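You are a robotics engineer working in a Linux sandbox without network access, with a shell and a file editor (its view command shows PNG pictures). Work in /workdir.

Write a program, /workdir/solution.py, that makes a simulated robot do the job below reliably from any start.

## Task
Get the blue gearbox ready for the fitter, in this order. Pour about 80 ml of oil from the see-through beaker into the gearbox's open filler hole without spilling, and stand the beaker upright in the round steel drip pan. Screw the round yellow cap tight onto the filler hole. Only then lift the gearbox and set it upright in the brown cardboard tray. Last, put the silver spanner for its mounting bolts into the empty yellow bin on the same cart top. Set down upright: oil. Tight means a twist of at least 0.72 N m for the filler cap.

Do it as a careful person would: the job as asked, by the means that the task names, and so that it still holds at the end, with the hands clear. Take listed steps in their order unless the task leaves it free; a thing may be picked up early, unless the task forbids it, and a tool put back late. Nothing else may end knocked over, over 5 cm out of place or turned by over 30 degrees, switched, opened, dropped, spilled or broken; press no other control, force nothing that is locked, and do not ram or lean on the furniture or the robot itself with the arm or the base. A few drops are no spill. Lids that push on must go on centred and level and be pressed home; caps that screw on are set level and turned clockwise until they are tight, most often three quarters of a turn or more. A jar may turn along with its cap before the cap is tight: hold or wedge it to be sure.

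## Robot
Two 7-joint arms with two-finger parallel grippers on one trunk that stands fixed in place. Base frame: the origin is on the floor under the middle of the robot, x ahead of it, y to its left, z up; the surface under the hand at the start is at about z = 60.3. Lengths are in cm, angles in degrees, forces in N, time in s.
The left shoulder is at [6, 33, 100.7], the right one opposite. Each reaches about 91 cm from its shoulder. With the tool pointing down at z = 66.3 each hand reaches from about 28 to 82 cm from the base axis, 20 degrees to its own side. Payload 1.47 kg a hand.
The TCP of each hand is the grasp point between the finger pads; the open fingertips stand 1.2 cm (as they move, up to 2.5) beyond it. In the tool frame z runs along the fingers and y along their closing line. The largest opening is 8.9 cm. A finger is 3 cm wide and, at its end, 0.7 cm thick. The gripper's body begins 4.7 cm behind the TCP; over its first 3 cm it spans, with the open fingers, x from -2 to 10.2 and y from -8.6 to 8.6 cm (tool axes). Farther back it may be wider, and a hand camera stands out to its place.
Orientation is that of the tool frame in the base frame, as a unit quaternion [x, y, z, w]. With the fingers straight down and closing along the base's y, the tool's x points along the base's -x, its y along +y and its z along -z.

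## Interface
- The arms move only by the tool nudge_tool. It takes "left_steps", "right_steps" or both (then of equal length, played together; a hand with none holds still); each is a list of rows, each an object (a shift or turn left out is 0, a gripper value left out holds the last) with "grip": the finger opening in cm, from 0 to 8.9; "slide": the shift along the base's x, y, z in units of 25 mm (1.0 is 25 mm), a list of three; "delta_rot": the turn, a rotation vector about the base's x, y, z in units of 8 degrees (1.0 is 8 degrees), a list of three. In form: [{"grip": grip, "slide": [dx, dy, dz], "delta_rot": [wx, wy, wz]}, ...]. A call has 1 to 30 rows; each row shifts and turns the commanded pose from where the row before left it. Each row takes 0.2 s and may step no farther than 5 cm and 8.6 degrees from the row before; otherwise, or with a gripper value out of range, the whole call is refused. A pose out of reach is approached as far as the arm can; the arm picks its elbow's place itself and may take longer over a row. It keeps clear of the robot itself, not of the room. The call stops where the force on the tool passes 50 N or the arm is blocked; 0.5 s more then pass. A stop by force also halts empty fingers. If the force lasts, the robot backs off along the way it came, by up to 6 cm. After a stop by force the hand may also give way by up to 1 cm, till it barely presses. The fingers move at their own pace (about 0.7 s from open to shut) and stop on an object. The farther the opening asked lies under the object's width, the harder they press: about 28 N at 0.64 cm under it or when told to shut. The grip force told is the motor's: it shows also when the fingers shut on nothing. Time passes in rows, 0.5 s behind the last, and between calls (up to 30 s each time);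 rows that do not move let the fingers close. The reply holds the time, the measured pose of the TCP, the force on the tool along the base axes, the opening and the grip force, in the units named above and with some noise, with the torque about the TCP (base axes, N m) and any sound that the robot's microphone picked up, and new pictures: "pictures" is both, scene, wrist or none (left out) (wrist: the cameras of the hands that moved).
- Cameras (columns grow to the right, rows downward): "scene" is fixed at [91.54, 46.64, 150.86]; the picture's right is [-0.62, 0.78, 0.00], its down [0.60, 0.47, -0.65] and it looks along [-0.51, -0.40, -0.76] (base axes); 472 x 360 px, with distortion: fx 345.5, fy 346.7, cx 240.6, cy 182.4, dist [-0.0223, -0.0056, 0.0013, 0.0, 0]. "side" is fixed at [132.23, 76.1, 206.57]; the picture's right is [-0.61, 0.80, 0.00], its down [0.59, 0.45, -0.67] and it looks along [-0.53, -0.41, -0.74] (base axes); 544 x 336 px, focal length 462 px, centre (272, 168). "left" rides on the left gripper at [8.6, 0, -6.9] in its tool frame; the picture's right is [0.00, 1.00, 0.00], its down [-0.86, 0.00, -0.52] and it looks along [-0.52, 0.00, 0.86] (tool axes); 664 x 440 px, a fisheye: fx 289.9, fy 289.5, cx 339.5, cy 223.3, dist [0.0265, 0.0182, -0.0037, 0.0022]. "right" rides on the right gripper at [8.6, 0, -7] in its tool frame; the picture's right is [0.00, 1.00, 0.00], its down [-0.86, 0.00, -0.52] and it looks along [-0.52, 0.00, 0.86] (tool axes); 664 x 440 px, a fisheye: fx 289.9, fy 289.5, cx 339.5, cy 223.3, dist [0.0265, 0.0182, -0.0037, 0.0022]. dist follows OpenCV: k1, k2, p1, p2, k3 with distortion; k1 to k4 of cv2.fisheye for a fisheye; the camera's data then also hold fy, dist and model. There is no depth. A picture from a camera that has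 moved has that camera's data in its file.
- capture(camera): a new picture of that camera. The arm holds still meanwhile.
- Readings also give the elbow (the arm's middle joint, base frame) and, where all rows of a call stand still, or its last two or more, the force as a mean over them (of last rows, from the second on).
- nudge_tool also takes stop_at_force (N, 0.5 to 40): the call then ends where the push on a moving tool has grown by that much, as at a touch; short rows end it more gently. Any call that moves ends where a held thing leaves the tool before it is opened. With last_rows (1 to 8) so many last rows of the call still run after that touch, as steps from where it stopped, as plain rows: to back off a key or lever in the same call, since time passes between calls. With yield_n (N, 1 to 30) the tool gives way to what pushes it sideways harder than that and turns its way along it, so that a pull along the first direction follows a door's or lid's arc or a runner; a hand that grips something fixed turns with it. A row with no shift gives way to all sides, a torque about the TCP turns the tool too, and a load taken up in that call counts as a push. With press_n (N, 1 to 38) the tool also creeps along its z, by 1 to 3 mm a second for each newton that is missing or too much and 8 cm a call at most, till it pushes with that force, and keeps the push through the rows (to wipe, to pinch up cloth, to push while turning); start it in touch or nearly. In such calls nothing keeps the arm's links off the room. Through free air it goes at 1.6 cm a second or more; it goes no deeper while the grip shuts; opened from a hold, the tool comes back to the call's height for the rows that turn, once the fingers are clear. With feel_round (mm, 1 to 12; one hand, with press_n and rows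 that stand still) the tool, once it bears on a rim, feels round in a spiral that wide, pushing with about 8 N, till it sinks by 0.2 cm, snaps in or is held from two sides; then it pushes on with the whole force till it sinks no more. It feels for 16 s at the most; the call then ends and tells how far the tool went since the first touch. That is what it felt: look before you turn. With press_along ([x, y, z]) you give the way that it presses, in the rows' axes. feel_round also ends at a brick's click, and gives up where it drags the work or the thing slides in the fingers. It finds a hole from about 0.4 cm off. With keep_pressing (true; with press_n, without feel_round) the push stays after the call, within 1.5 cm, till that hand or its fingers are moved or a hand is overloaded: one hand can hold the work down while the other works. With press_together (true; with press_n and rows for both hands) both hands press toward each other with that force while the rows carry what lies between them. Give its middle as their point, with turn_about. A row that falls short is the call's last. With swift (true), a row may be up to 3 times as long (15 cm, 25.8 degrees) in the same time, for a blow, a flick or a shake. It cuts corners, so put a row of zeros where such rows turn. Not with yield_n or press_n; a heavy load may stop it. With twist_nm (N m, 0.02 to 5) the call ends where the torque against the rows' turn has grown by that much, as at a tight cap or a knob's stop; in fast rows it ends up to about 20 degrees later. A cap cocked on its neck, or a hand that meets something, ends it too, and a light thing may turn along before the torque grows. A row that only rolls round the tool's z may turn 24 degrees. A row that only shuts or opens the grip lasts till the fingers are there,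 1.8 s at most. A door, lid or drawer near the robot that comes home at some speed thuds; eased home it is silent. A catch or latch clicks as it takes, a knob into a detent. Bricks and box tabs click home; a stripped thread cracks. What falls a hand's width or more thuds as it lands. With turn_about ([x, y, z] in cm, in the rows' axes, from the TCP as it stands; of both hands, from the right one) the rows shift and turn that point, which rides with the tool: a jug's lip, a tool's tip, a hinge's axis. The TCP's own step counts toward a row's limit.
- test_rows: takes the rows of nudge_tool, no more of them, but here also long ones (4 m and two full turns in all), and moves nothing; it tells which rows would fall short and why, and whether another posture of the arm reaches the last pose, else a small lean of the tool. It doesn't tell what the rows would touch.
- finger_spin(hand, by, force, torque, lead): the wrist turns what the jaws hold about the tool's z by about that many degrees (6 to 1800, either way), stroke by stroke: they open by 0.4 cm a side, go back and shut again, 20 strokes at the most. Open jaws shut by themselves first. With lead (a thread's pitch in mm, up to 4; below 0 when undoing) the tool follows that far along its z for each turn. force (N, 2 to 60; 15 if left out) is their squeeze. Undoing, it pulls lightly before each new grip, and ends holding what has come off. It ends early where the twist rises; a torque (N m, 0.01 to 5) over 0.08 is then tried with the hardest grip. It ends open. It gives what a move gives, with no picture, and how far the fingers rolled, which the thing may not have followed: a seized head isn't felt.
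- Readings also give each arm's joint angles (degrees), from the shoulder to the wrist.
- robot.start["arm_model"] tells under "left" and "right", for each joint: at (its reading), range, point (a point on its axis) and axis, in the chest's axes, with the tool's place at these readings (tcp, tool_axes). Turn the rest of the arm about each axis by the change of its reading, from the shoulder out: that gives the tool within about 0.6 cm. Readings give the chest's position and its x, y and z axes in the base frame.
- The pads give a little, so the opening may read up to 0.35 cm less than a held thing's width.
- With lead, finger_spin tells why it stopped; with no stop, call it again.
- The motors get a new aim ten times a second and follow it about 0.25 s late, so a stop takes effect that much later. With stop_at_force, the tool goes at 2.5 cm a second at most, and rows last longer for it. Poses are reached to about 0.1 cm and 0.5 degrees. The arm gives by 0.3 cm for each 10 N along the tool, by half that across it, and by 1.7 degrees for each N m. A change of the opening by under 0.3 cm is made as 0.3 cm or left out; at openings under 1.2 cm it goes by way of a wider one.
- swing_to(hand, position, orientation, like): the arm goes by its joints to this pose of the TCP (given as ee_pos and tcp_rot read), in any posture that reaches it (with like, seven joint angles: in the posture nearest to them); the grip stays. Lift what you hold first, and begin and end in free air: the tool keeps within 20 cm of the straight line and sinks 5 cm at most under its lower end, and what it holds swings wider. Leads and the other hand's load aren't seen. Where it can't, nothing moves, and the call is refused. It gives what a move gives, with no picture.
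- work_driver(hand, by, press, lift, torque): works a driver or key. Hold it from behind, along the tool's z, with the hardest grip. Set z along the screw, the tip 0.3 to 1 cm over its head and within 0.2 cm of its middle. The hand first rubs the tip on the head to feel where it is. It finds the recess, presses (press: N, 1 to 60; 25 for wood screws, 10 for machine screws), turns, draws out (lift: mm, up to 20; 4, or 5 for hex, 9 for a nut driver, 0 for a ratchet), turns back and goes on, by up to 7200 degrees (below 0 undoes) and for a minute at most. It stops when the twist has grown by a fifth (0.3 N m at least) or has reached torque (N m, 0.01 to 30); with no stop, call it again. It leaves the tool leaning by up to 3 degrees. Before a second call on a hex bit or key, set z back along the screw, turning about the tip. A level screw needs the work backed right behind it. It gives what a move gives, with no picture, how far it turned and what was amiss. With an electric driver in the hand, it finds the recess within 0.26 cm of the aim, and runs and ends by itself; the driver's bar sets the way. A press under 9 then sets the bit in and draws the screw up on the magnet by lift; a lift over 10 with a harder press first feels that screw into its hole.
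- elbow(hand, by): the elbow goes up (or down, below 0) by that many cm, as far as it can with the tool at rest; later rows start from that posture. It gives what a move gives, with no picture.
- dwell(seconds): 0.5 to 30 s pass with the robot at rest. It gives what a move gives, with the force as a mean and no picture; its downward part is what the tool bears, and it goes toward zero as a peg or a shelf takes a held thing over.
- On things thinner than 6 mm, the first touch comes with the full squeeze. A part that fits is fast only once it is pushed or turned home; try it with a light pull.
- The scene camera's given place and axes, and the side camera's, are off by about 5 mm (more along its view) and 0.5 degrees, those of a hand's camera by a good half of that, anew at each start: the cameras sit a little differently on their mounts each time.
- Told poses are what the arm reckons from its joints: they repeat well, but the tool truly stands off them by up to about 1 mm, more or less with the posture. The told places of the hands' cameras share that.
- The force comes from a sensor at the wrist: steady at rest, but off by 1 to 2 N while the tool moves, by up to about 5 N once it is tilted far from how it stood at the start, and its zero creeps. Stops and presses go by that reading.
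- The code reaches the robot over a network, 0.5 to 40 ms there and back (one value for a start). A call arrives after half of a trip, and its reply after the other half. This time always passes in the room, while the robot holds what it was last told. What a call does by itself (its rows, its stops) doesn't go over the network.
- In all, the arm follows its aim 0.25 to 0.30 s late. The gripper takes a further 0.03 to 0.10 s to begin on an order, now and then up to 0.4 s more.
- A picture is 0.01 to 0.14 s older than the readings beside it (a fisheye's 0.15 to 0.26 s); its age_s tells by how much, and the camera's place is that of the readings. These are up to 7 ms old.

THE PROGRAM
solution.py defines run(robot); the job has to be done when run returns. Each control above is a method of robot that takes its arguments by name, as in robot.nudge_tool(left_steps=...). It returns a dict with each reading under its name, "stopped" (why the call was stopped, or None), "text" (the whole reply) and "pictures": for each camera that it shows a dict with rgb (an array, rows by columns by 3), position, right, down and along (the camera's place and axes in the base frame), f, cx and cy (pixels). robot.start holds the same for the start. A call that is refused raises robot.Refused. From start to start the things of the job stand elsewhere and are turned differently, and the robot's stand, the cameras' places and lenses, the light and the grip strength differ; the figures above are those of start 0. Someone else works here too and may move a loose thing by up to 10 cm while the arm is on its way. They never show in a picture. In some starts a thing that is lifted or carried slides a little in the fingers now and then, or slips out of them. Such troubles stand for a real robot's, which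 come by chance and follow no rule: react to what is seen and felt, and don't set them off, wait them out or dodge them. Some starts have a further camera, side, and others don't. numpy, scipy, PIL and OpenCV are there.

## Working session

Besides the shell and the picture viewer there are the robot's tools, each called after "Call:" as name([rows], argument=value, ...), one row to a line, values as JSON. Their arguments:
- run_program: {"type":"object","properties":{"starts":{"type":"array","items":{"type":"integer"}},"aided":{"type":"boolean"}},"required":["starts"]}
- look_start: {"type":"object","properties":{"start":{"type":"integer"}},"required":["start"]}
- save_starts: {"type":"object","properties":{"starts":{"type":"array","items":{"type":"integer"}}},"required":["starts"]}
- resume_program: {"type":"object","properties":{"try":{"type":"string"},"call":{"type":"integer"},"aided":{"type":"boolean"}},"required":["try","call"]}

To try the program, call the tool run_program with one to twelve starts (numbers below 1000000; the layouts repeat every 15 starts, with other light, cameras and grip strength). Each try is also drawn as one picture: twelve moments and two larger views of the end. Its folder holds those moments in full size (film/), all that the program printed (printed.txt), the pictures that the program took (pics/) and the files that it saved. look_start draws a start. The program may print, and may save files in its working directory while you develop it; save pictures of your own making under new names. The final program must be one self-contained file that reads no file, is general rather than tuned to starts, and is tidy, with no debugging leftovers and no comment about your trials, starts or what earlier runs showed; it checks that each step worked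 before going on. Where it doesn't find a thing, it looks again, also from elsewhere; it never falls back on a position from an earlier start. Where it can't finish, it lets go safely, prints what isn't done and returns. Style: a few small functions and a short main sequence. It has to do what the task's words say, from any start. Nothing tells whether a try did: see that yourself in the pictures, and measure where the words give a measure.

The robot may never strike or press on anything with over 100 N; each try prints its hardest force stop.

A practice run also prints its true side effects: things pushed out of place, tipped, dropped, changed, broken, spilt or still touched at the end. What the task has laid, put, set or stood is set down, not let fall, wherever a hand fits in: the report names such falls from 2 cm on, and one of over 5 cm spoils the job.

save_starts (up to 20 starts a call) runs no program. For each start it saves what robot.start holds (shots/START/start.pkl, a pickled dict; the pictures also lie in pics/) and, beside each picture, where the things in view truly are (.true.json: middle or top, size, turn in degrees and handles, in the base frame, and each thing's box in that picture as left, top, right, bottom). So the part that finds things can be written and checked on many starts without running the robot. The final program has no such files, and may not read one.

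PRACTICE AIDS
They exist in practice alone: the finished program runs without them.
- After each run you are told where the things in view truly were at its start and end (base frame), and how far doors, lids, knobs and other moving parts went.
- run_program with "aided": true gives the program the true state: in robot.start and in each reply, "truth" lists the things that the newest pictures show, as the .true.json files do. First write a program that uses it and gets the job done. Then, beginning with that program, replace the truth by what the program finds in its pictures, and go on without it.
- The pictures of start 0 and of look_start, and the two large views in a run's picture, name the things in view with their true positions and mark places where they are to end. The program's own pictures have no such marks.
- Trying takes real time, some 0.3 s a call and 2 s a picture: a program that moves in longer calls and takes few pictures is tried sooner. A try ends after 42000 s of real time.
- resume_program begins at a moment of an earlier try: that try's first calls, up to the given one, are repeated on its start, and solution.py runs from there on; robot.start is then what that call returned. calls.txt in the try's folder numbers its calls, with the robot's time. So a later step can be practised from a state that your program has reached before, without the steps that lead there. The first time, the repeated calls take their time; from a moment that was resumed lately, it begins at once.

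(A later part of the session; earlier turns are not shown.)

```bash
cd /workdir; ls -la . src dev runs | head -100; cat src/a_head.py
```

```text
.:
total 44
drwxr-xr-x  9 agent agent 4096 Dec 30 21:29 .
drwxr-xr-x 22 root  root  4096 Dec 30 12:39 ..
drwxr-xr-x  2 agent agent 4096 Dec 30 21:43 dev
-rw-r--r--  1 agent agent  814 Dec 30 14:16 mont.py
drwxr-xr-x  2 agent agent 4096 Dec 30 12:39 pics
drwxr-xr-x 25 agent agent 4096 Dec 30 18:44 runs
drwxr-xr-x 22 agent agent 4096 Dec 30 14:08 shots
-rw-r--r--  1 agent agent 4036 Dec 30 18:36 solution.py
drwxr-xr-x  2 agent agent 4096 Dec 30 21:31 src
drwxr-xr-x  3 agent agent 4096 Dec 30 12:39 start0
drwxr-xr-x  2 agent agent 4096 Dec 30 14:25 v

dev:
total 116
drwxr-xr-x 2 agent agent 4096 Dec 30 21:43 .
drwxr-xr-x 9 agent agent 4096 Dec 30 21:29 ..
-rw-r--r-- 1 agent agent 2636 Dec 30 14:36 base.py
-rw-r--r-- 1 agent agent 1471 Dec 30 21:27 c1.py
-rw-r--r-- 1 agent agent 2240 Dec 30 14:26 cam.py
-rw-r--r-- 1 agent agent  772 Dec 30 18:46 data.py
-rw-r--r-- 1 agent agent 1790 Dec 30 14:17 e1.py
-rw-r--r-- 1 agent agent 1161 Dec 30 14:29 e2.py
-rw-r--r-- 1 agent agent 1982 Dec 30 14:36 e3.py
-rw-r--r-- 1 agent agent 1436 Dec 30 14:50 e4.py
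-rw-r--r-- 1 agent agent 1290 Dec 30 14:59 e5.py
-rw-r--r-- 1 agent agent 2110 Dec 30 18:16 e6.py
-rw-r--r-- 1 agent agent 1400 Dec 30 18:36 e7.py
-rw-r--r-- 1 agent agent  176 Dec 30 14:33 fix0.npy
-rw-r--r-- 1 agent agent 2122 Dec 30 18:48 geo.py
-rw-r--r-- 1 agent agent 1870 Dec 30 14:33 m1.py
-rw-r--r-- 1 agent agent 1797 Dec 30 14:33 m2.py
-rw-r--r-- 1 agent agent 1699 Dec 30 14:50 m3.py
-rw-r--r-- 1 agent agent  764 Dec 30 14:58 m4.py
-rw-r--r-- 1 agent agent 2653 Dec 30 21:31 mounts.pkl
-rw-r--r-- 1 agent agent 2236 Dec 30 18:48 p1.py
-rw-r--r-- 1 agent agent 1606 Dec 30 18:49 p2.py
-rw-r--r-- 1 agent agent  426 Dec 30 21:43 t_bad.py
-rw-r--r-- 1 agent agent 1415 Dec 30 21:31 t_cal.py
-rw-r--r-- 1 agent agent 1644 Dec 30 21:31 t_dim.py
-rw-r--r-- 1 agent agent  730 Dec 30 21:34 t_rim.py
-rw-r--r-- 1 agent agent 1056 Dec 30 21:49 t_survey.py
-rw-r--r-- 1 agent agent 6132 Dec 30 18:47 truths.pkl

runs:
total 100
drwxr-xr-x 25 agent agent 4096 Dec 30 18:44 .
drwxr-xr-x  9 agent agent 4096 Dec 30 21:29 ..
drwxr-xr-x  4 agent agent 4096 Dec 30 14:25 002_start0
drwxr-xr-x  4 agent agent 4096 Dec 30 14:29 003_start0
drwxr-xr-x  4 agent agent 4096 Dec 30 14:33 004_start0
drwxr-xr-x  4 agent agent 4096 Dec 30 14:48 005_start0
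drwxr-xr-x  4 agent agent 4096 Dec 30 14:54 006_start0
drwxr-xr-x  4 agent agent 4096 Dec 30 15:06 007_start0
drwxr-xr-x  4 agent agent 4096 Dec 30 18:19 008_start2
drwxr-xr-x  4 agent agent 4096 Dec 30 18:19 008_start3
drwxr-xr-x  4 agent agent 4096 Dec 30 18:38 010_start0
drwxr-xr-x  4 agent agent 4096 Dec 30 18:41 011_start1
drwxr-xr-x  4 agent agent 4096 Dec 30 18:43 011_start10
drwxr-xr-x  4 agent agent 4096 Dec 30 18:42 011_start11
drwxr-xr-x  4 agent agent 4096 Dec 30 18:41 011_start12
drwxr-xr-x  4 agent agent 4096 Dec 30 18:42 011_start2
drwxr-xr-x  4 agent agent 4096 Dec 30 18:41 011_start3
drwxr-xr-x  4 agent agent 4096 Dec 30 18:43 011_start4
drwxr-xr-x  4 agent agent 4096 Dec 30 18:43 011_start5
drwxr-xr-x  4 agent agent 4096 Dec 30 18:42 011_start6
drwxr-xr-x  4 agent agent 4096 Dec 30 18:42 011_start7
drwxr-xr-x  4 agent agent 4096 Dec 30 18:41 011_start8
drwxr-xr-x  4 agent agent 4096 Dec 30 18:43 011_start9
drwxr-xr-x  4 agent agent 4096 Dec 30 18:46 012_start13
drwxr-xr-x  4 agent agent 4096 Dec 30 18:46 012_start14

src:
total 24
drwxr-xr-x 2 agent agent  4096 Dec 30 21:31 .
drwxr-xr-x 9 agent agent  4096 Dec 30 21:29 ..
-rw-r--r-- 1 agent agent  2986 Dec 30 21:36 a_head.py
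-rw-r--r-- 1 agent agent 10840 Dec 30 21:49 b_vision.py
"""Fill, cap and pack a gearbox, then put its spanner away.

Lengths are in cm, angles in degrees, forces in N. A thing's place is (x, y, yaw); a hand's pose is
(x, y, z, yaw, tilt, roll). Things are found by their outlines in the hand cameras' pictures.
"""
import cv2
import numpy as np
from scipy.ndimage import gaussian_filter, map_coordinates
from scipy.optimize import brentq, least_squares
from scipy.spatial.distance import cdist
from scipy.spatial.transform import Rotation

TABLE = 60.3
FLOOR = 0.4                  # of the pan, the tray and the bin, above the table
NECK_TOP, CAP_TOP = TABLE + 11.76, TABLE + 12.2
HOLE_RADIUS, BODY_RADIUS, CAP_RADIUS = 2.33, 5.57, 3.2
BEAKER_HEIGHT, RIM_RADIUS = 12.0, 3.565
OPEN = 8.9
CRUISE = TABLE + 26          # hands travel at this height


class Failed(Exception):
    """A step did not work."""


def require(condition, complaint):
    if not condition:
        raise Failed(complaint)


# ---------------------------------------------------------------- geometry

def stack(*columns):
    return np.stack(np.broadcast_arrays(*columns), -1).astype(float)


def grid(*axes):
    """All combinations of the axes' values, as one flat array per axis."""
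    return [a.ravel() for a in np.meshgrid(*axes, indexing="ij")]


def wrap(angle):
    return (angle + 180) % 360 - 180


def ramp(value, low, high):
    return np.clip((value - low) / (high - low), 0, 1)


def frame(yaw, tilt=0.0, roll=0.0):
    """Tool axes: camera side facing `yaw`, fingers leaning that way by `tilt`, then rolled about that way."""
    angles = stack(yaw, roll, np.negative(tilt))
    matrices = Rotation.from_euler("ZXY", angles.reshape(-1, 3), degrees=True).as_matrix() * [1, -1, -1]
    return matrices.reshape(angles.shape + (3,))


def axes(pose):
    return frame(pose[..., 3], pose[..., 4], pose[..., 5])


def turn(yaw):
    return frame(yaw) * [1, -1, -1]


def ahead(yaw, distance, z=0.0):
    return stack(distance * np.cos(np.radians(yaw)), distance * np.sin(np.radians(yaw)), z)


def at(place, z):
    return stack(place[..., 0], place[..., 1], z)


def aim(point, yaw, tilt=0.0, roll=0.0, offset=(0, 0, 0)):
    """The hand pose that brings the tool-frame point `offset` to `point`."""
    position = point - (frame(yaw, tilt, roll) @ np.array(offset, float)[..., None])[..., 0]
    return stack(*np.moveaxis(position, -1, 0), yaw, tilt, roll)


def shifted(pose, by):
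    return pose + stack(*np.moveaxis(np.array(by, float), -1, 0), 0, 0, 0)


def raised(pose, height):
    return shifted(pose, stack(0, 0, height))


def beside(pose, place, lift=0.0):
    """A hand pose given in a thing's own axes, in the base frame."""
    position = (turn(place[..., 2]) @ pose[..., :3, None])[..., 0] + at(place, lift)
    return aim(position, pose[..., 3] + place[..., 2], pose[..., 4], pose[..., 5])


def carried(shape, pose):
    """Tool-frame points in the base frame."""
    return pose[..., None, :3] + shape @ np.swapaxes(axes(pose), -1, -2)
```

```bash
cd /workdir; cat src/b_vision.py
```

```text
# ---------------------------------------------------------------- what things look like

def ring(radius, z, x=0.0, y=0.0, count=24):
    """A level circle as (point, tangent) pairs; array arguments give several circles."""
    angles = np.linspace(0, 360, count, endpoint=False)
    points = stack(x, y, z)[..., None, :] + ahead(angles, np.asarray(radius)[..., None])
    return np.stack(np.broadcast_arrays(points, ahead(angles + 90, 1)), -2)


def lines(z, *corners, step=1.0):
    """A level polyline and its mirror image across the x axis, as (point, tangent) pairs."""
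    pairs = []
    for a, b in zip(corners, corners[1:]):
        a, b = np.append(a, z), np.append(b, z)
        count = max(1, round(np.linalg.norm(b - a) / step))
        pairs += [(a + (b - a) * (i + 0.5) / count, (b - a) / np.linalg.norm(b - a)) for i in range(count)]
    return np.concatenate([pairs, np.array(pairs) * [1, -1, 1]])


def oblong(z, x, y, step):
    return lines(z, (-x, 0), (-x, y), (x, y), (x, 0), step=step)


SHOULDER = ring(BODY_RADIUS, TABLE + 8.38, count=36)
HOLE = ring(HOLE_RADIUS, NECK_TOP, count=36)
FITTINGS = [lines(TABLE + 1, (5.4, 5), (8.4, 5), (8.4, 2.8)), lines(TABLE + 1, (-5.4, 5), (-8.4, 5), (-8.4, 0)),
            lines(TABLE + 5.5, (8.6, 0.65), (12.6, 0.65), (12.6, 0), step=0.7),
            lines(TABLE + 5.7, (6.5, 1), (11, 1), (11, 0), step=0.7) @ turn(90).T]
PAINT = [("blue", 1, ring(4.4, TABLE + 9.2, count=8)), ("blue", 0.5, ring(0.8, TABLE + 7, x=7, count=4))]

# name: (the turn after which it looks alike, outlines, [(colour, weight, where)])
LOOKS = {
    "gearbox": (360, [SHOULDER, HOLE, *FITTINGS], PAINT),
    "capped gearbox": (360, [SHOULDER, ring(CAP_RADIUS, CAP_TOP - 0.7), *FITTINGS], PAINT),
    "cap": (0, [ring(CAP_RADIUS, TABLE + 0.8, count=48)],
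            [("yellow", 1, ring(2, TABLE + 0.8, count=8)), ("yellow", -1, ring(4.6, TABLE + 0.8, count=8))]),
    "beaker": (0, [ring(RIM_RADIUS, TABLE + BEAKER_HEIGHT, count=60), ring(3.17, TABLE)],
               [("tan", 0.5, ring(1.5, TABLE + 3, count=6)), ("tan", 0.3, ring(1.5, TABLE + 9, count=6)),
                ("brown", -0.5, ring(5.5, TABLE + 3, count=6))]),
    "pan": (0, [ring(6.15, TABLE + 6, count=48), ring(5.45, TABLE + 0.3)], [("grey", 0.3, ring(3, TABLE + 2))]),
    "tray": (180, [oblong(TABLE + 4.8, 12.75, 9.8, 1.3)],
             [("brown", 1, oblong(TABLE + 4.8, 11, 8, 5)), ("brown", -0.5, oblong(TABLE + 4.8, 15, 12, 6))]),
    "bin": (360, [lines(TABLE + 13, (-8.3, 9.6), (13.3, 9.6), (13.3, 0), step=1.3),
                  lines(TABLE + 7.4, (-13.4, 9.5), (-13.4, 0), step=1.3)],
            [("yellow", 1, oblong(TABLE + 11, 11, 8, 5))]),
    "spanner": (360, [ring(1.45, TABLE + 0.6, x=-8.93, count=16), ring(0.8, TABLE + 0.6, x=-8.93, count=10),
                      lines(TABLE + 0.6, (-7.2, 0.56), (6.3, 0.56), step=1.1),
                      lines(TABLE + 0.6, (6.6, 0.56), (8, 1.5), (10.35, 1.45), step=0.6),
                      lines(TABLE + 0.6, (10.35, 0.74), (8.78, 0.74), (8.78, 0), step=0.6)],
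                [("grey", 0.6, lines(TABLE + 0.6, (-7, 0), (8, 0), step=2)),
                 ("grey", 0.6, lines(TABLE + 0.6, (-6, 1.6), (6, 1.6), step=3))]),
}


# ---------------------------------------------------------------- seeing

class View:
    """A hand camera's picture, white-balanced on the gripper's body at its lower edge."""

    def __init__(self, picture, mount):
        self.camera, self.mount = picture, mount
        rgb = cv2.GaussianBlur(picture["rgb"].astype(np.float32), (0, 0), 0.8) + 4
        column = int(picture["cx"])
        white = np.median(rgb[-15:-2, column - 60:column + 60], (0, 1))
        r, g, b = np.moveaxis(np.log(rgb / white), -1, 0)
        self.image = np.dstack([(r + g + b) / 3, (r + g) / 2 - b, r - g])    # light, yellowness, redness

    def pixels(self, points, mount=None):
        """Where points show; `mount` is the camera's shift and turn from its nominal place."""
        c, mount = self.camera, self.mount if mount is None else mount
        local = (points - c["position"]) @ np.array([c["right"], c["down"], c["along"]]).T - mount[:3]
        local = local @ Rotation.from_rotvec(mount[3:], degrees=True).as_matrix()
        across = np.hypot(local[..., 0], local[..., 1]) + 1e-9
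        angle = np.arctan2(across, local[..., 2])
        scale = angle * np.polyval([*c["dist"][::-1], 1], angle ** 2) / across
        return local[..., :2] * scale[..., None] * [c["f"], c["fy"]] + [c["cx"] - 0.5, c["cy"] - 0.5]

    def trace(self, outline, mount=None):
        """An outline's pixels and its normals there (outward for a ring)."""
        pixels = self.pixels(outline[..., 0, :], mount)
        normals = (self.pixels(outline[..., 0, :] + 0.05 * outline[..., 1, :], mount) - pixels) @ [[0, 1], [-1, 0]]
        return pixels, normals / (np.linalg.norm(normals, axis=-1, keepdims=True) + 1e-9)

    def sample(self, pixels):
        return np.stack([map_coordinates(self.image[..., i], [pixels[..., 1], pixels[..., 0]], order=1, cval=np.nan)
                         for i in range(3)], -1)

    def contrast(self, outline):
        """How the picture changes across each point of an outline."""
        pixels, normals = self.trace(outline)
        return np.nan_to_num(self.sample(pixels + normals) - self.sample(pixels - normals))


def colours(image):
    """How well each pixel fits each colour, from 0 to 1."""
    light, yellowness, redness = np.moveaxis(image, -1, 0)
    yellow = ramp(yellowness - 2 * redness, 0.35, 0.65)
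    return {"yellow": yellow,
            "brown": ramp(redness, 0.08, 0.16) * (1 - yellow),
            "tan": ramp(yellowness, 0.0, 0.15) * (1 - yellow),
            "blue": ramp(-yellowness - redness, 0.3, 0.55) * ramp(light, -2.0, -1.5),
            "grey": ramp(abs(yellowness) + abs(redness), 0.45, 0.25) * ramp(light, -1.2, -0.7)}


def level_maps(views, xs, ys, z):
    """Colours and edge directions (as doubled angles) in the plane at height z, over all views."""
    plane = stack(xs[:, None], ys, z)
    maps, total = {}, 0
    for view in views:
        smooth = cv2.GaussianBlur(view.image, (0, 0), 20 / max(view.camera["position"][2] - z, 10))
        image = cv2.remap(smooth, view.pixels(plane).astype(np.float32), None, cv2.INTER_LINEAR,
                          borderValue=(np.nan,) * 3)
        along_x, along_y = np.gradient(image, axis=(0, 1))
        slope = np.nan_to_num(along_x + 1j * along_y)
        layers = dict(colours(image), edge=(slope ** 2).sum(-1) / ((abs(slope) ** 2).sum(-1) + 0.025 ** 2))
        trust = (image[..., 0] > -3) * (30 / np.linalg.norm(plane - view.camera["position"], axis=-1)) ** 4
        total = total + trust
        for key, layer in layers.items():
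            maps[key] = maps.get(key, 0) + np.nan_to_num(layer) * trust
    return {key: gaussian_filter(layer / (total + 0.02), 1.0)[::2, ::2].astype(layers[key].dtype)
            for key, layer in maps.items()}


def search(views, name, low, high, lift):
    """The few places between the corners `low` and `high` at which a thing's looks fit best, with their scores."""
    period, outlines, patches = LOOKS[name]
    cell, border = 0.4, 50
    xs, ys = (np.arange(a - border * cell, b + border * cell, cell / 2) for a, b in zip(low, high))
    outline = np.concatenate(outlines)
    terms = [("edge", point, -complex(way[0], -way[1]) ** 2 / len(outline)) for point, way in outline]
    terms += [(colour, point, weight / len(where) / 2) for colour, weight, where in patches for point in where[:, 0]]
    maps = {z: level_maps(views, xs, ys, z + lift) for z in {point[2] for _, point, _ in terms}}

    def score_map(yaw):
        spin, total = complex(*ahead(yaw, 1)[:2]), 0
        for key, (x, y, z), weight in terms:
            offset = complex(x, y) * spin / cell
            i, j = round(offset.real), round(offset.imag)
            layer = maps[z][key][border + i:i - border, border + j:j - border]
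            total = total + (layer * (weight / spin ** 2 if key == "edge" else weight)).real
        return total

    yaws = np.arange(0, max(period, 1), 4)
    scores = np.array([score_map(yaw) for yaw in yaws])
    for _ in range(4):
        k, i, j = np.unravel_index(scores.argmax(), scores.shape)
        yield np.array([low[0] + i * cell, low[1] + j * cell, yaws[k]]), scores[k, i, j]
        scores[:, max(i - 25, 0):i + 26, max(j - 25, 0):j + 26] = -1


def nearest_edges(view, outline, mount, reach):
    """For each point of an outline the edge nearby in the picture: its pixel, its normal and its strength."""
    pixels, normals = view.trace(outline, mount)
    steps = np.arange(-reach - 1, reach + 1.01, 0.2)
    profile = view.sample(pixels[:, None] + steps[:, None] * normals[:, None])
    contrast = np.nan_to_num(np.linalg.norm(profile[:, 8:] - profile[:, :-8], axis=-1))
    steps, peaks = steps[5:-5], contrast[:, 1:-1]
    peaks = peaks * (peaks >= np.maximum(contrast[:, 2:], contrast[:, :-2]))
    pick = (np.sqrt(peaks) * np.exp(-(steps / reach) ** 2)).argmax(1)
    return pixels + steps[pick, None] * normals, normals, ramp(peaks[np.arange(len(pick)), pick], 0.02, 0.08)


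def fit_outline(views, model, guess, spread, reaches=(10, 6, 3, 2)):
    """Fit model(values) -> (outline, camera mount or None) to the edges in the views.

    Gives the values and, for each view, the share of the outline that lies on an edge.
    """
    def misses(values):
        outline, mount = model(values)
        return np.array([((view.pixels(outline[:, 0], mount) - pixels) * normals).sum(1)
                         for view, (pixels, normals, _) in zip(views, found)])

    values = guess = np.array(guess, float)
    for reach in reaches:
        found = [nearest_edges(view, *model(values), reach) for view in views]
        strength = np.array([edges[2] for edges in found])
        values = least_squares(lambda v: np.r_[(misses(v) * strength).ravel(), (v - guess) / spread],
                               values, loss="cauchy", f_scale=reach / 3, max_nfev=15).x
    return values, ((abs(misses(values)) < 1.5) * strength).mean(1)


def refine(views, name, place, lift=0.0):
    """A thing's exact place near a guess, and the share of its outline that shows there in the best view."""
    outline = np.concatenate(LOOKS[name][1])
    place, shares = fit_outline(views, lambda p: (outline @ turn(p[2]).T + [at(p, lift), np.zeros(3)], None),
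                                place, [2, 2, 10])
    return place, shares.max()


def find(views, name, low, high, lift=0.0):
    """A thing's place between the corners `low` and `high`, and how sure that is."""
    fits = [(*refine(views, name, place, lift), score) for place, score in search(views, name, low, high, lift)]
    return max(((place, share + score) for place, share, score in fits), key=lambda fit: fit[1])
```

```bash
cd /workdir; cat dev/base.py; cat dev/geo.py
```

```text
import numpy as np, cv2, pickle
from scipy.spatial.transform import Rotation as Rot
np.set_printoptions(precision=2,suppress=True,linewidth=160)
def frame(yaw,tilt=0,roll=0): return Rot.from_euler('ZYX',[yaw,-tilt,180+roll],degrees=True).as_matrix()
def Rz(a): return Rot.from_euler('z',a,degrees=True).as_matrix()
class Arm:
    def __init__(s,robot,name):
        s.robot,s.name=robot,name; s.r=robot.start; s.side=1 if name=='left' else -1
        y,t,_=Rot.from_matrix(s.R).as_euler('ZYX',degrees=True)
        az=np.degrees(np.arctan2(s.p[1]-33*s.side,s.p[0]-6))
        s.yaw,s.tilt=az+(y-az+180)%360-180,-t
    @property
    def p(s): return np.array(s.r[s.name+'_ee_pos'],float)
    @property
    def R(s): return Rot.from_quat(s.r[s.name+'_tcp_rot']).as_matrix()
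    def get(s,k): return s.r[s.name+'_'+k]
    def rows(s,rows,**k):
        for i in range(0,len(rows),30):
            s.r=s.robot.nudge_tool(**{s.name+'_steps':rows[i:i+30]},**k)
            last=s.r['text'].split('\n')[-1]
            if not last.startswith('chest'): print('   NOTE',last[:400])
            if s.r['stopped']: break
        return s.r
    def follow(s,poses,grip=None,hold=0,**k):
        p,R=s.p,s.R; rows=[]
        for q,Q in poses:
            rows.append({'slide':((q-p)/2.5).tolist(),'delta_rot':(Rot.from_matrix(Q@R.T).as_rotvec(degrees=True)/8).tolist()}); p,R=q,Q
            if grip is not None: rows[-1]['grip']=grip
        return s.rows(rows+[{'slide':[0,0,0]}]*hold,**k)
    def go(s,p=None,yaw=None,tilt=None,step=3.5,turn=7,**k):
        p=s.p if p is None else np.array(p,float); yaw=s.yaw if yaw is None else yaw; tilt=s.tilt if tilt is None else tilt
        n=max(1,int(np.ceil(max(np.linalg.norm(p-s.p)/step,np.hypot(yaw-s.yaw,tilt-s.tilt)/turn))))
        poses=[(s.p+(p-s.p)*t,frame(s.yaw+(yaw-s.yaw)*t,s.tilt+(tilt-s.tilt)*t)) for t in np.arange(1,n+1)/n]
        s.yaw,s.tilt=yaw,tilt
        return s.follow(poses,**k)
    def swing(s,p,yaw,tilt=0):
        az=np.degrees(np.arctan2(p[1]-33*s.side,p[0]-6))
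        like=[-s.side*az,10,0,110,0,55,s.side*(yaw-az)]
        s.r=s.robot.swing_to(hand=s.name,position=list(map(float,p)),orientation=Rot.from_matrix(frame(yaw,tilt)).as_quat().tolist(),like=list(map(float,like)))
        s.yaw,s.tilt=yaw,tilt
    def grip(s,g): return s.rows([{'grip':g}])
    def pic(s):
        r=s.robot.capture(camera=s.name); return r['pictures'][s.name]
    def say(s,t=''):
        print(t,s.name,'t',s.r['clock'],s.p,Rot.from_matrix(s.R).as_euler('ZYX',degrees=True),'F',s.get('force'),'T',s.get('torque'),'w',s.get('gripper_width'),s.get('grasp_force'),'q',s.get('joint angles'))
import numpy as np, pickle
from scipy.spatial.transform import Rotation as Rot
np.set_printoptions(precision=1,suppress=True,linewidth=170)
TABLE=60.3
def Rz(a):
    return Rot.from_euler('z',np.asarray(a,float)[...,None],degrees=True).as_matrix() if np.ndim(a) else Rot.from_euler('z',a,degrees=True).as_matrix()
def frame(yaw,tilt=0,roll=0):
    a=np.stack(np.broadcast_arrays(yaw,roll,-np.asarray(tilt,float)),-1)
    return (Rot.from_euler('ZXY',a.reshape(-1,3),degrees=True).as_matrix()*[1,-1,-1]).reshape(a.shape[:-1]+(3,3))
def ext(w): return 2.46-.105*(w/2-.95)**2
def hand(w):
    P=[]
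    for s in (-1,1):
        for x in (-1.5,1.5):
            P+=[(x,s*(w/2+y),z) for y,z in ((0,ext(w)),(.7,ext(w)),(1.5,.3),(0,-1),(1.5,-1.5),(2.5,-3),(3.5,-5),(4.3,-6.5),(4.3,-8))]
    for z in (-4.7,-8,-12,-16):
        P+=[(x,y,z) for x in (-2,2.5) for y in (-5.4,-2,2,5.4)]
    P+=[(x,y,z) for x in (6,10.5) for y in (-1.4,1.4) for z in (-6.3,-9.5)]
    P+=[(-5.8,y,z) for y in (-2.5,2.5) for z in (-8,-12)]
    P+=[(5*np.cos(a),5*np.sin(a),z) for z in (-20,-26) for a in np.arange(8)*np.pi/4]
    return np.array(P)
PARTS={'gearbox':[(0,0,0,0,5.6,68.6,0),(0,0,0,0,4.4,69.6,0),(0,0,0,0,3.2,72.6,0),(0,0,8.4,5,0,62,0),(7,0,1.3,2.8,0,68.6,0),(10,0,2.6,.65,0,66.5,0),(0,8,1,3,0,67,0)],
 'cap':[(0,0,0,0,3.2,61.9,0)],'beaker':[(0,0,0,0,3.6,72.3,0)],'pan':[(0,0,0,0,6.2,66.3,0)],
 'tray':[(0,0,12.8,9.8,0,65.3,.2)],'bin':[(0,0,9.7,13.3,0,73.3,.3)],'spanner':[(0,0,10.4,1,0,61.1,0)]}
def gap(P,parts,pose):
    Q=(P-[pose[0],pose[1],0])@Rz(pose[2]); out=np.full(P.shape[:-1],99.)
    for x,y,hx,hy,r,top,wall in parts:
        a,b=abs(Q[...,0]-x)-hx,abs(Q[...,1]-y)-hy
        d=np.hypot(np.maximum(a,0),np.maximum(b,0))+np.minimum(np.maximum(a,b),0)-r
        if wall: d=abs(d)-wall
        h=Q[...,2]-top
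        out=np.minimum(out,np.hypot(np.maximum(d,0),np.maximum(h,0))+np.minimum(np.maximum(d,h),0))
    return out.min(-1)
def stretch(side,p,R):
    a=np.einsum('...i,...ij->...j',[6,33*side,100.7]-p,R)+[0,0,24.7]
    return np.hypot(a[...,2],np.hypot(a[...,0],a[...,1])-7.6),np.degrees(np.arctan2(a[...,1],-a[...,0]))
```

```bash
cd /workdir; for f in e4 e5 e6 e7 t_cal t_survey data p1 p2; do echo "=== $f"; cat dev/$f.py; done
```

```text
=== e4
def run(robot):
    R=Arm(robot,'right'); L=Arm(robot,'left')
    g=np.array([29.76,-5.76,72.06]); cap=np.array([50,-20.4,61.9])
    L.swing([56,30,84],-90,0)
    R.swing([56,2,96],90,100); R.say()
    for gr in (8.9,6.4,3.0,1.2):
        L.grip(gr); L.go(hold=2); R.pic()
    L.say(); L.go(None,0,0,hold=2); R.pic(); L.say()
    L.grip(8.9); L.go(hold=2); R.pic()
    L.go([45,40,92],0,0)
    R.swing([50,-20.4,85],-60,0); R.say()
    R.go([50,-20.4,66],hold=2); R.pic()
    R.grip(6.4); R.go([56,-26,64]); R.go([56,-26,61],step=.2,stop_at_force=3); R.say('touch 6.4'); R.go([56,-26,64])
    R.grip(8.9); R.go([56,-26,61],step=.2,stop_at_force=3); R.say('touch 8.9'); R.go([56,-26,64])
    R.grip(1.2); R.go([56,-26,61],step=.2,stop_at_force=3); R.say('touch 1.2'); R.go([56,-26,66])
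    R.grip(8.0)
    R.go([50,-20.4,66]); R.go([50,-20.4,62.6],step=1,hold=2); R.pic()
    R.grip(5.5); R.say('cap'); R.pic()
    R.go([50,-20.4,78],hold=2); R.say(); R.pic()
    R.go([g[0],g[1],78],190,hold=2); R.say(); R.pic()
    R.go([g[0],g[1],74.9],step=1,hold=2); R.say(); R.pic()
    R.go([g[0],g[1],71.5],step=.2,stop_at_force=5); R.say('touch'); R.pic()
    R.rows([{'slide':[0,0,0]}]*6,press_n=10); R.say('pressed'); R.pic()
    for i in range(11):
        R.rows([{'delta_rot':[0,0,-5/8]}]*6,press_n=20,twist_nm=0.9); R.say(i)
        if i%3==2 or R.r['stopped']: R.pic()
        if R.r['stopped']: break
    print(R.r['text'])
    R.pic()
=== e5
def run(robot):
    R=Arm(robot,'right'); L=Arm(robot,'left'); R.yaw=-140; R.tilt=0
    g=np.array([29.76,-5.76,72.06])
    R.go(R.p+[0,0,.3]); R.grip(7.6); R.say('open')
    R.go([g[0],g[1],72.8],150,turn=20,hold=2); R.say('back')
    R.grip(0.0); R.say('grip'); R.pic()
    R.rows([{'slide':[0,0,0]}]*6,press_n=25); R.say('pressed')
    for i in range(40):
        big=abs(R.get('torque')[2])<0.15
        R.rows([{'delta_rot':[0,0,(-4 if big else -1)/8]}]*3,press_n=25,keep_pressing=True); R.say(i)
        if R.r['stopped'] or R.get('torque')[2]>1.05: break
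    R.pic()
    R.rows([{'delta_rot':[0,0,1/8]}]*2); R.say('relax')
    R.yaw=Rot.from_matrix(R.R).as_euler('ZYX',degrees=True)[0]
    R.go(R.p+[0,0,.7]); R.say('unload'); R.grip(8.0); R.pic()
    R.go([g[0],g[1],72.5],hold=2); R.grip(0); R.say('grip'); R.pic()
    R.go([g[0],g[1],76],step=.7,hold=4); R.say('lift'); R.pic()
    R.go([g[0],g[1],86],step=1.5,hold=4); R.say('lift'); R.pic()
    R.r=robot.dwell(seconds=10); R.say(); R.pic()
    R.go([55,-10,86],R.yaw-60,step=2,turn=4,hold=4); R.say(); R.pic()
    R.go([g[0],g[1],86],R.yaw+60,step=2,turn=4,hold=4); R.say(); R.pic()
    R.go([g[0],g[1],74.5],step=1.5); R.go([g[0],g[1],72],step=.2,stop_at_force=8); R.say('down'); R.pic()
    R.grip(8.9); R.go([g[0],g[1],85])
=== e6
def ext(w): return 2.46-.105*(w/2-.95)**2
def both(robot,L,R,ctr,d=(0,0,0),turn=0,n=10,hold=0,**k):
    rows={'left':[],'right':[]}
    for A in (L,R):
        p=A.p; 
        for t in np.arange(1,n+1)/n:
            q=ctr+np.array(d)*t+Rz(turn*t)@(A.p-ctr)
            rows[A.name].append({'slide':((q-p)/2.5).tolist(),'delta_rot':[0,0,turn/n/8]}); p=q
        rows[A.name]+=[{'slide':[0,0,0]}]*hold
    r=robot.nudge_tool(left_steps=rows['left'],right_steps=rows['right'],**k); L.r=R.r=r
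    print('--',d,turn,k,r['text'].split('\n')[-1][:300]); L.say(); R.say()
def run(robot):
    R=Arm(robot,'right'); L=Arm(robot,'left')
    gb=[t for t in robot.start['truth'] if t['name']=='worm gearbox'][0]
    g=np.array(gb['centre'])-Rz(gb['yaw'])@[2.1,2.7,0]; g[2]=66.8
    print(g)
    w={'left':6.,'right':6.}
    if abs(gb['yaw']+82)<2: w['right']=8.0; az=-82
    else: az=-91
    def spot(A,yaw,gap):
        return g-Rz(yaw)@[np.sqrt(5.6**2-w[A.name]**2/4)+gap,0,0]-frame(yaw,45)@[1.5,0,ext(w[A.name])]
    L.swing(spot(L,az,8)+[0,0,18],az,45); R.swing(spot(R,az+180,8)+[0,0,18],az+180,45)
    for A in (L,R):
        A.r=robot.dwell(seconds=.5)
        A.grip(w[A.name]); A.go(spot(A,A.yaw,1)+[0,0,6]); A.go(spot(A,A.yaw,.6),step=1.5,hold=2); A.say()
    L.r=R.r
    L.pic(); robot.capture(camera='scene')
    k=dict(press_n=32,press_together=True)
    both(robot,L,R,g,n=8,**k); L.pic()
    both(robot,L,R,g,n=5,**k)
    both(robot,L,R,g,(0,0,2),n=8,hold=2,**k); L.pic()
    L.r=R.r=robot.dwell(seconds=5); L.say(); R.say()
    both(robot,L,R,g,(0,0,6),n=8,hold=2,**k); L.pic(); robot.capture(camera='scene')
    both(robot,L,R,g,(0,0,0),20,n=10,hold=2,**k); L.pic()
    both(robot,L,R,g,(0,0,0),-20,n=10,hold=2,**k)
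    d=28 if az==-91 else 6
    both(robot,L,R,g,(d,0,0),n=20,hold=2,**k); L.pic(); robot.capture(camera='scene')
    both(robot,L,R,g,(0,0,-6.5),n=8,hold=2,**k)
    both(robot,L,R,g,(0,0,-1.8),n=9,hold=2,**k); L.pic()
    for A in (L,R):
        A.r=robot.dwell(seconds=.5); A.go(A.p-Rz(A.yaw)@[2,0,0]); A.say()
    for A in (L,R):
        A.r=robot.dwell(seconds=.5); A.go(A.p+[0,0,12]); 
=== e7
import json
def run(robot):
    R=Arm(robot,'right'); L=Arm(robot,'left'); log=[]
    def shot(A,tag):
        r=robot.capture(camera=A.name); log.append(dict(tag=tag,hand=A.name,pic=r['pictures'][A.name],truth=r.get('truth'),p=A.p,R=A.R,j=A.get('joint angles')))
        return r
    for A,y in ((L,27),(R,-19)):
        try: A.swing(np.array([47,y,95.]),0,0)
        except robot.Refused as e: print('refused',e)

    for A in (L,R):
        A.r=robot.dwell(seconds=.5); shot(A,'s1')
    for A,y in ((L,22),(R,-14)):
        A.go([64,y,92],0,28,hold=2); shot(A,'s2')
    T={}
    for e in log:
        for t in e['truth'] or []:
            if 'centre' in t: T[t['name']]=t
    gb=T['worm gearbox']; h=np.array(gb['centre'])-Rz(gb['yaw'])@[2.1,2.7,0]; h[2]=72.06
    for A,B in ((R,L),(L,R)):
        B.r=robot.dwell(seconds=.5); B.go([42,45*B.side,100],0,0)
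        A.r=robot.dwell(seconds=.5)
        az=np.degrees(np.arctan2(h[1]-33*A.side,h[0]-6))
        for dy,dz,back,side in ((-110,18,0,0),(-110,6,0,0),(-10,6,5,4),(70,6,0,0),(110,18,5,-5)):
            A.go(h+Rz(az)@[-back,side,dz],az+dy,0,hold=2); r=shot(A,'cal')
            for t in r['truth']:
                if t['name']=='worm gearbox':
                    g=np.array(t['centre'])-Rz(t['yaw'])@[2.1,2.7,0]; g[2]=72.06
                    if np.linalg.norm(g-h)>.5: print('moved',h,g); h=g
    pickle.dump(log,open('log.pkl','wb'))
=== t_cal
import sys,time,pickle; sys.path[:0]=['/workdir/dev','/workdir']
exec(open('/workdir/src/a_head.py').read()+open('/workdir/src/b_vision.py').read())
import data
from mont import mont
np.set_printoptions(precision=2,suppress=True,linewidth=170)
D=data.logs(); M={}; ims=[]
def draw(v,edges,mount=None,sc=2,crop=440):
    im=cv2.resize(v.camera['rgb'][:,:,::-1],None,fx=sc,fy=sc,interpolation=cv2.INTER_CUBIC); uv=(v.pixels(edges[:,0],mount)+.5)*sc-.5
    for p in uv: cv2.circle(im,(int(round(p[0])),int(round(p[1]))),1,(0,0,255),-1)
    m=uv.mean(0).astype(int); x=int(np.clip(m[0]-crop//2,0,im.shape[1]-crop)); y=int(np.clip(m[1]-crop//2,0,im.shape[0]-crop))
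    return im[y:y+crop,x:x+crop].copy()
if __name__=='__main__':
  for n,log in D.items():
    tr=data.truth(log)['gearbox']
    for hand in ('left','right'):
        V=[View(e['pic'],np.zeros(6)) for e in log if e['tag']=='cal' and e['hand']==hand]
        def model(v): return np.concatenate([ring(v[8],v[9],v[0],v[1],count=48),ring(v[10],v[11],v[0],v[1],count=48)]),v[2:8]
        x,sh=fit_outline(V,model,[tr[0]+.2,tr[1]-.2,0,0,0,0,0,0,HOLE_RADIUS,NECK_TOP,5.6,68.6],[1,1,.3,.3,.5,.3,.3,.3,1,.001,1,1],(12,8,5,3,2))
        print(n,hand,x[:2]-tr[:2],x[2:8],x[8:],sh); M[n,hand]=x[2:8]
        if n in (2,6) and hand=='right': ims+=[draw(v,*model(x)) for v in V]
  pickle.dump(M,open('/workdir/dev/mounts.pkl','wb')); mont(ims,5,'/workdir/v/a.png',.9)
=== t_survey
import sys,time,pickle; sys.path[:0]=['/workdir/dev','/workdir']
exec(open('/workdir/src/a_head.py').read()+open('/workdir/src/b_vision.py').read())
import data
np.set_printoptions(precision=2,suppress=True,linewidth=170)
D=data.logs(); M=pickle.load(open('/workdir/dev/mounts.pkl','rb'))
for name in sys.argv[1].split(','):
    E=[]
    for n,log in D.items():
        tr=data.truth(log); tr['bin'][2]+=90; V=[View(e['pic'],M[n,e['hand']]*(name!='gearbox')) for e in log[:4]]
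        t0=time.time(); F=[(*refine(V,name,p),s) for p,s in search(V,name,(20,-38),(92,50),0)]; F.sort(key=lambda f:-f[1]-f[2]); q=F[0][0]
        per=LOOKS[name][0]; e=q-tr[name]; e[2]=(e[2]+per/2)%per-per/2 if per else 0
        E.append(np.r_[abs(e),time.time()-t0,F[0][1],F[0][2],F[0][1]+F[0][2],F[1][1]+F[1][2],F[0][1]+F[0][2]-F[1][1]-F[1][2]])
        if np.hypot(*e[:2])>1 or abs(e[2])>3: print(name,n,e,E[-1])
    print(name,'max err,time',np.max(E,0)[:4],'min share,score,sum',np.min(E,0)[4:7],'max runner-up',np.max(E,0)[7].round(2),'min lead',np.min(E,0)[8].round(2))
=== data
import pickle,glob,numpy as np
def logs():
    D={}
    for f in glob.glob('/workdir/runs/01[012]_start*/log.pkl'):
        n=int(f.split('start')[1].split('/')[0]); D[n]=pickle.load(open(f,'rb'))
    return dict(sorted(D.items()))
NAMES={'worm gearbox':'gearbox','filler cap':'cap','oil beaker':'beaker','cleaning pan':'pan','kit tray':'tray','parts bin':'bin','spanner':'spanner'}
def truth(log):
    T={}
    for e in log[::-1]:
        for t in e['truth'] or []:
            if 'centre' in t and t['name'] in NAMES:
                c=np.array(t['centre'][:2]); a=np.radians(t['yaw'])
                if t['name']=='worm gearbox': c=c-np.array([[np.cos(a),-np.sin(a)],[np.sin(a),np.cos(a)]])@[2.1,2.7]
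                T[NAMES[t['name']]]=np.r_[c,t['yaw']]
    return T
=== p1
from geo import *
T=pickle.load(open('/workdir/dev/truths.pkl','rb'))
def grips(rolls,ws,tilts,zs):
    m,roll,w,t,z=[a.ravel() for a in np.meshgrid(np.arange(0,360,5.),rolls,ws,tilts,zs,indexing='ij')]
    R=frame(m+180,t,roll); half=w/2*np.cos(np.radians(roll)); d=np.sqrt(5.6**2-half**2)
    p=np.stack([d*np.cos(np.radians(m)),d*np.sin(np.radians(m)),z],-1)-np.einsum('nij,nj->ni',R,np.stack([1.5+0*w,0*w,ext(w)],-1))
    H=np.array([hand(x) for x in ws])[np.searchsorted(ws,w)]
    P=p[:,None]+H@R.transpose(0,2,1)
    ok=(gap(P,PARTS['gearbox'][3:],(0,0,0))>.5)&(z+abs(w/2*np.sin(np.radians(roll)))<=67.9)
    return [a[ok] for a in (m,roll,w,t,z,p,R,P)]
def plan(t,rolls,dmax,tilts=(45,)):
    m,roll,w,tl,z,p,R,P=grips(rolls,np.array([3,5,7,8.5]),tilts,[65.8,66.5,67.2,67.8])
    def score(side,pose,names,lift=0):
        Z=Rz(pose[2]); o=np.array([pose[0],pose[1],lift])
        d,j=stretch(side,p@Z.T+o,Z@R); W=P@Z.T+o
        c=np.min([gap(W,PARTS[n],t[n]) for n in names],0)
        head=(m+pose[2]+180+90*side+180)%360-180
        return np.where((c>.4)&(abs(head)<80)&(abs(j)<150)&(d>24),64.9-d,-99)
    s0={s:score(s,t['gearbox'],['tray','pan','bin']) for s in (1,-1)}
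    best=[]
    for flip in (0,180):
      for th in (-15,-8,0,8,15):
        for ox in (-1,0,1):
            psi=t['tray'][2]+flip+th
            o=t['tray'][:2]+(Rz(t['tray'][2]+flip)@[-2.1+ox,-2.7+abs(th)*.03,0])[:2]
            S=[]
            for s in (1,-1):
                v=np.minimum(s0[s],score(s,(*o,psi),['tray','bin'],.4)); k=[]
                for a in np.arange(0,360,5.):
                    i=np.flatnonzero(m==a); k.append(i[v[i].argmax()] if len(i) else -1)
                k=np.array(k); S.append((np.where(k>=0,v[k],-99),k))
            for dl in range(-dmax,dmax+1):
                v=np.minimum(S[0][0],np.roll(S[1][0],-36-dl)); i=v.argmax(); a,b=S[0][1][i],S[1][1][(i+36+dl)%72]
                best.append((round(v[i],1),flip,th,ox,dl*5,round((psi-t['gearbox'][2]+180)%360-180),[(m[q],roll[q],w[q],tl[q],z[q]) for q in (a,b)]))
    return max(best,key=lambda b:b[0])
for n,t in T.items():
    print(n,t['gearbox'],t['tray'],[plan(t,r,d)[0] for r,d in (([0],0),([0],5),([0],10),([-30,-15,0,15,30],0),([-30,-15,0,15,30],5))])
=== p2
exec(open('p1.py').read().split('def plan')[0])
def plan(t,rolls,dmax,tilts=(45,),flips=(0,180),ws=(3,5,7,8.5),ths=(-15,-8,0,8,15)):
    m,roll,w,tl,z,p,R,P=grips(rolls,np.array(ws),tilts,[65.8,66.5,67.2,67.8])
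    def score(side,pose,names,lift=0):
        Z=Rz(pose[2]); o=np.array([pose[0],pose[1],lift])
        d,j=stretch(side,p@Z.T+o,Z@R); W=P@Z.T+o
        c=np.min([gap(W,PARTS[n],t[n]) for n in names],0)
        head=(m+pose[2]+180+90*side+180)%360-180
        return np.where((c>.4)&(abs(head)<80)&(abs(j)<150)&(d>24),64.9-d,-99)
    best=[]
    for flip in flips:
      for th in ths:
        for ox in (-1,0,1):
            psi=t['tray'][2]+flip+th
            o=t['tray'][:2]+(Rz(t['tray'][2]+flip)@[-2.1+ox,-2.7+abs(th)*.03,0])[:2]
            S=[]
            for s in (1,-1):
                v=score(s,(*o,psi),['tray','bin'],.4); k=[]
                for a in np.arange(0,360,5.):
                    i=np.flatnonzero(m==a); k.append(i[v[i].argmax()] if len(i) else -1)
                k=np.array(k); S.append((np.where(k>=0,v[k],-99),k))
            for dl in range(-dmax,dmax+1):
                v=np.minimum(S[0][0],np.roll(S[1][0],-36-dl)); i=v.argmax(); a,b=S[0][1][i],S[1][1][(i+36+dl)%72]
                best.append((round(float(v[i]),1),flip,th,ox,dl*5,round((psi-t['gearbox'][2]+180)%360-180),[np.array((m[q],roll[q],w[q],tl[q],z[q])) for q in (a,b)]))
    return max(best,key=lambda b:b[0])
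for n,t in T.items():
    print(n,t['tray'],[plan(t,r,d)[0] for r,d in (([0],0),([0],4),([0],7),([0],10),([-30,-15,0,15,30],0),([-30,-15,0,15,30],4))], plan(t,[-30,-15,0,15,30],4)[1:])
```

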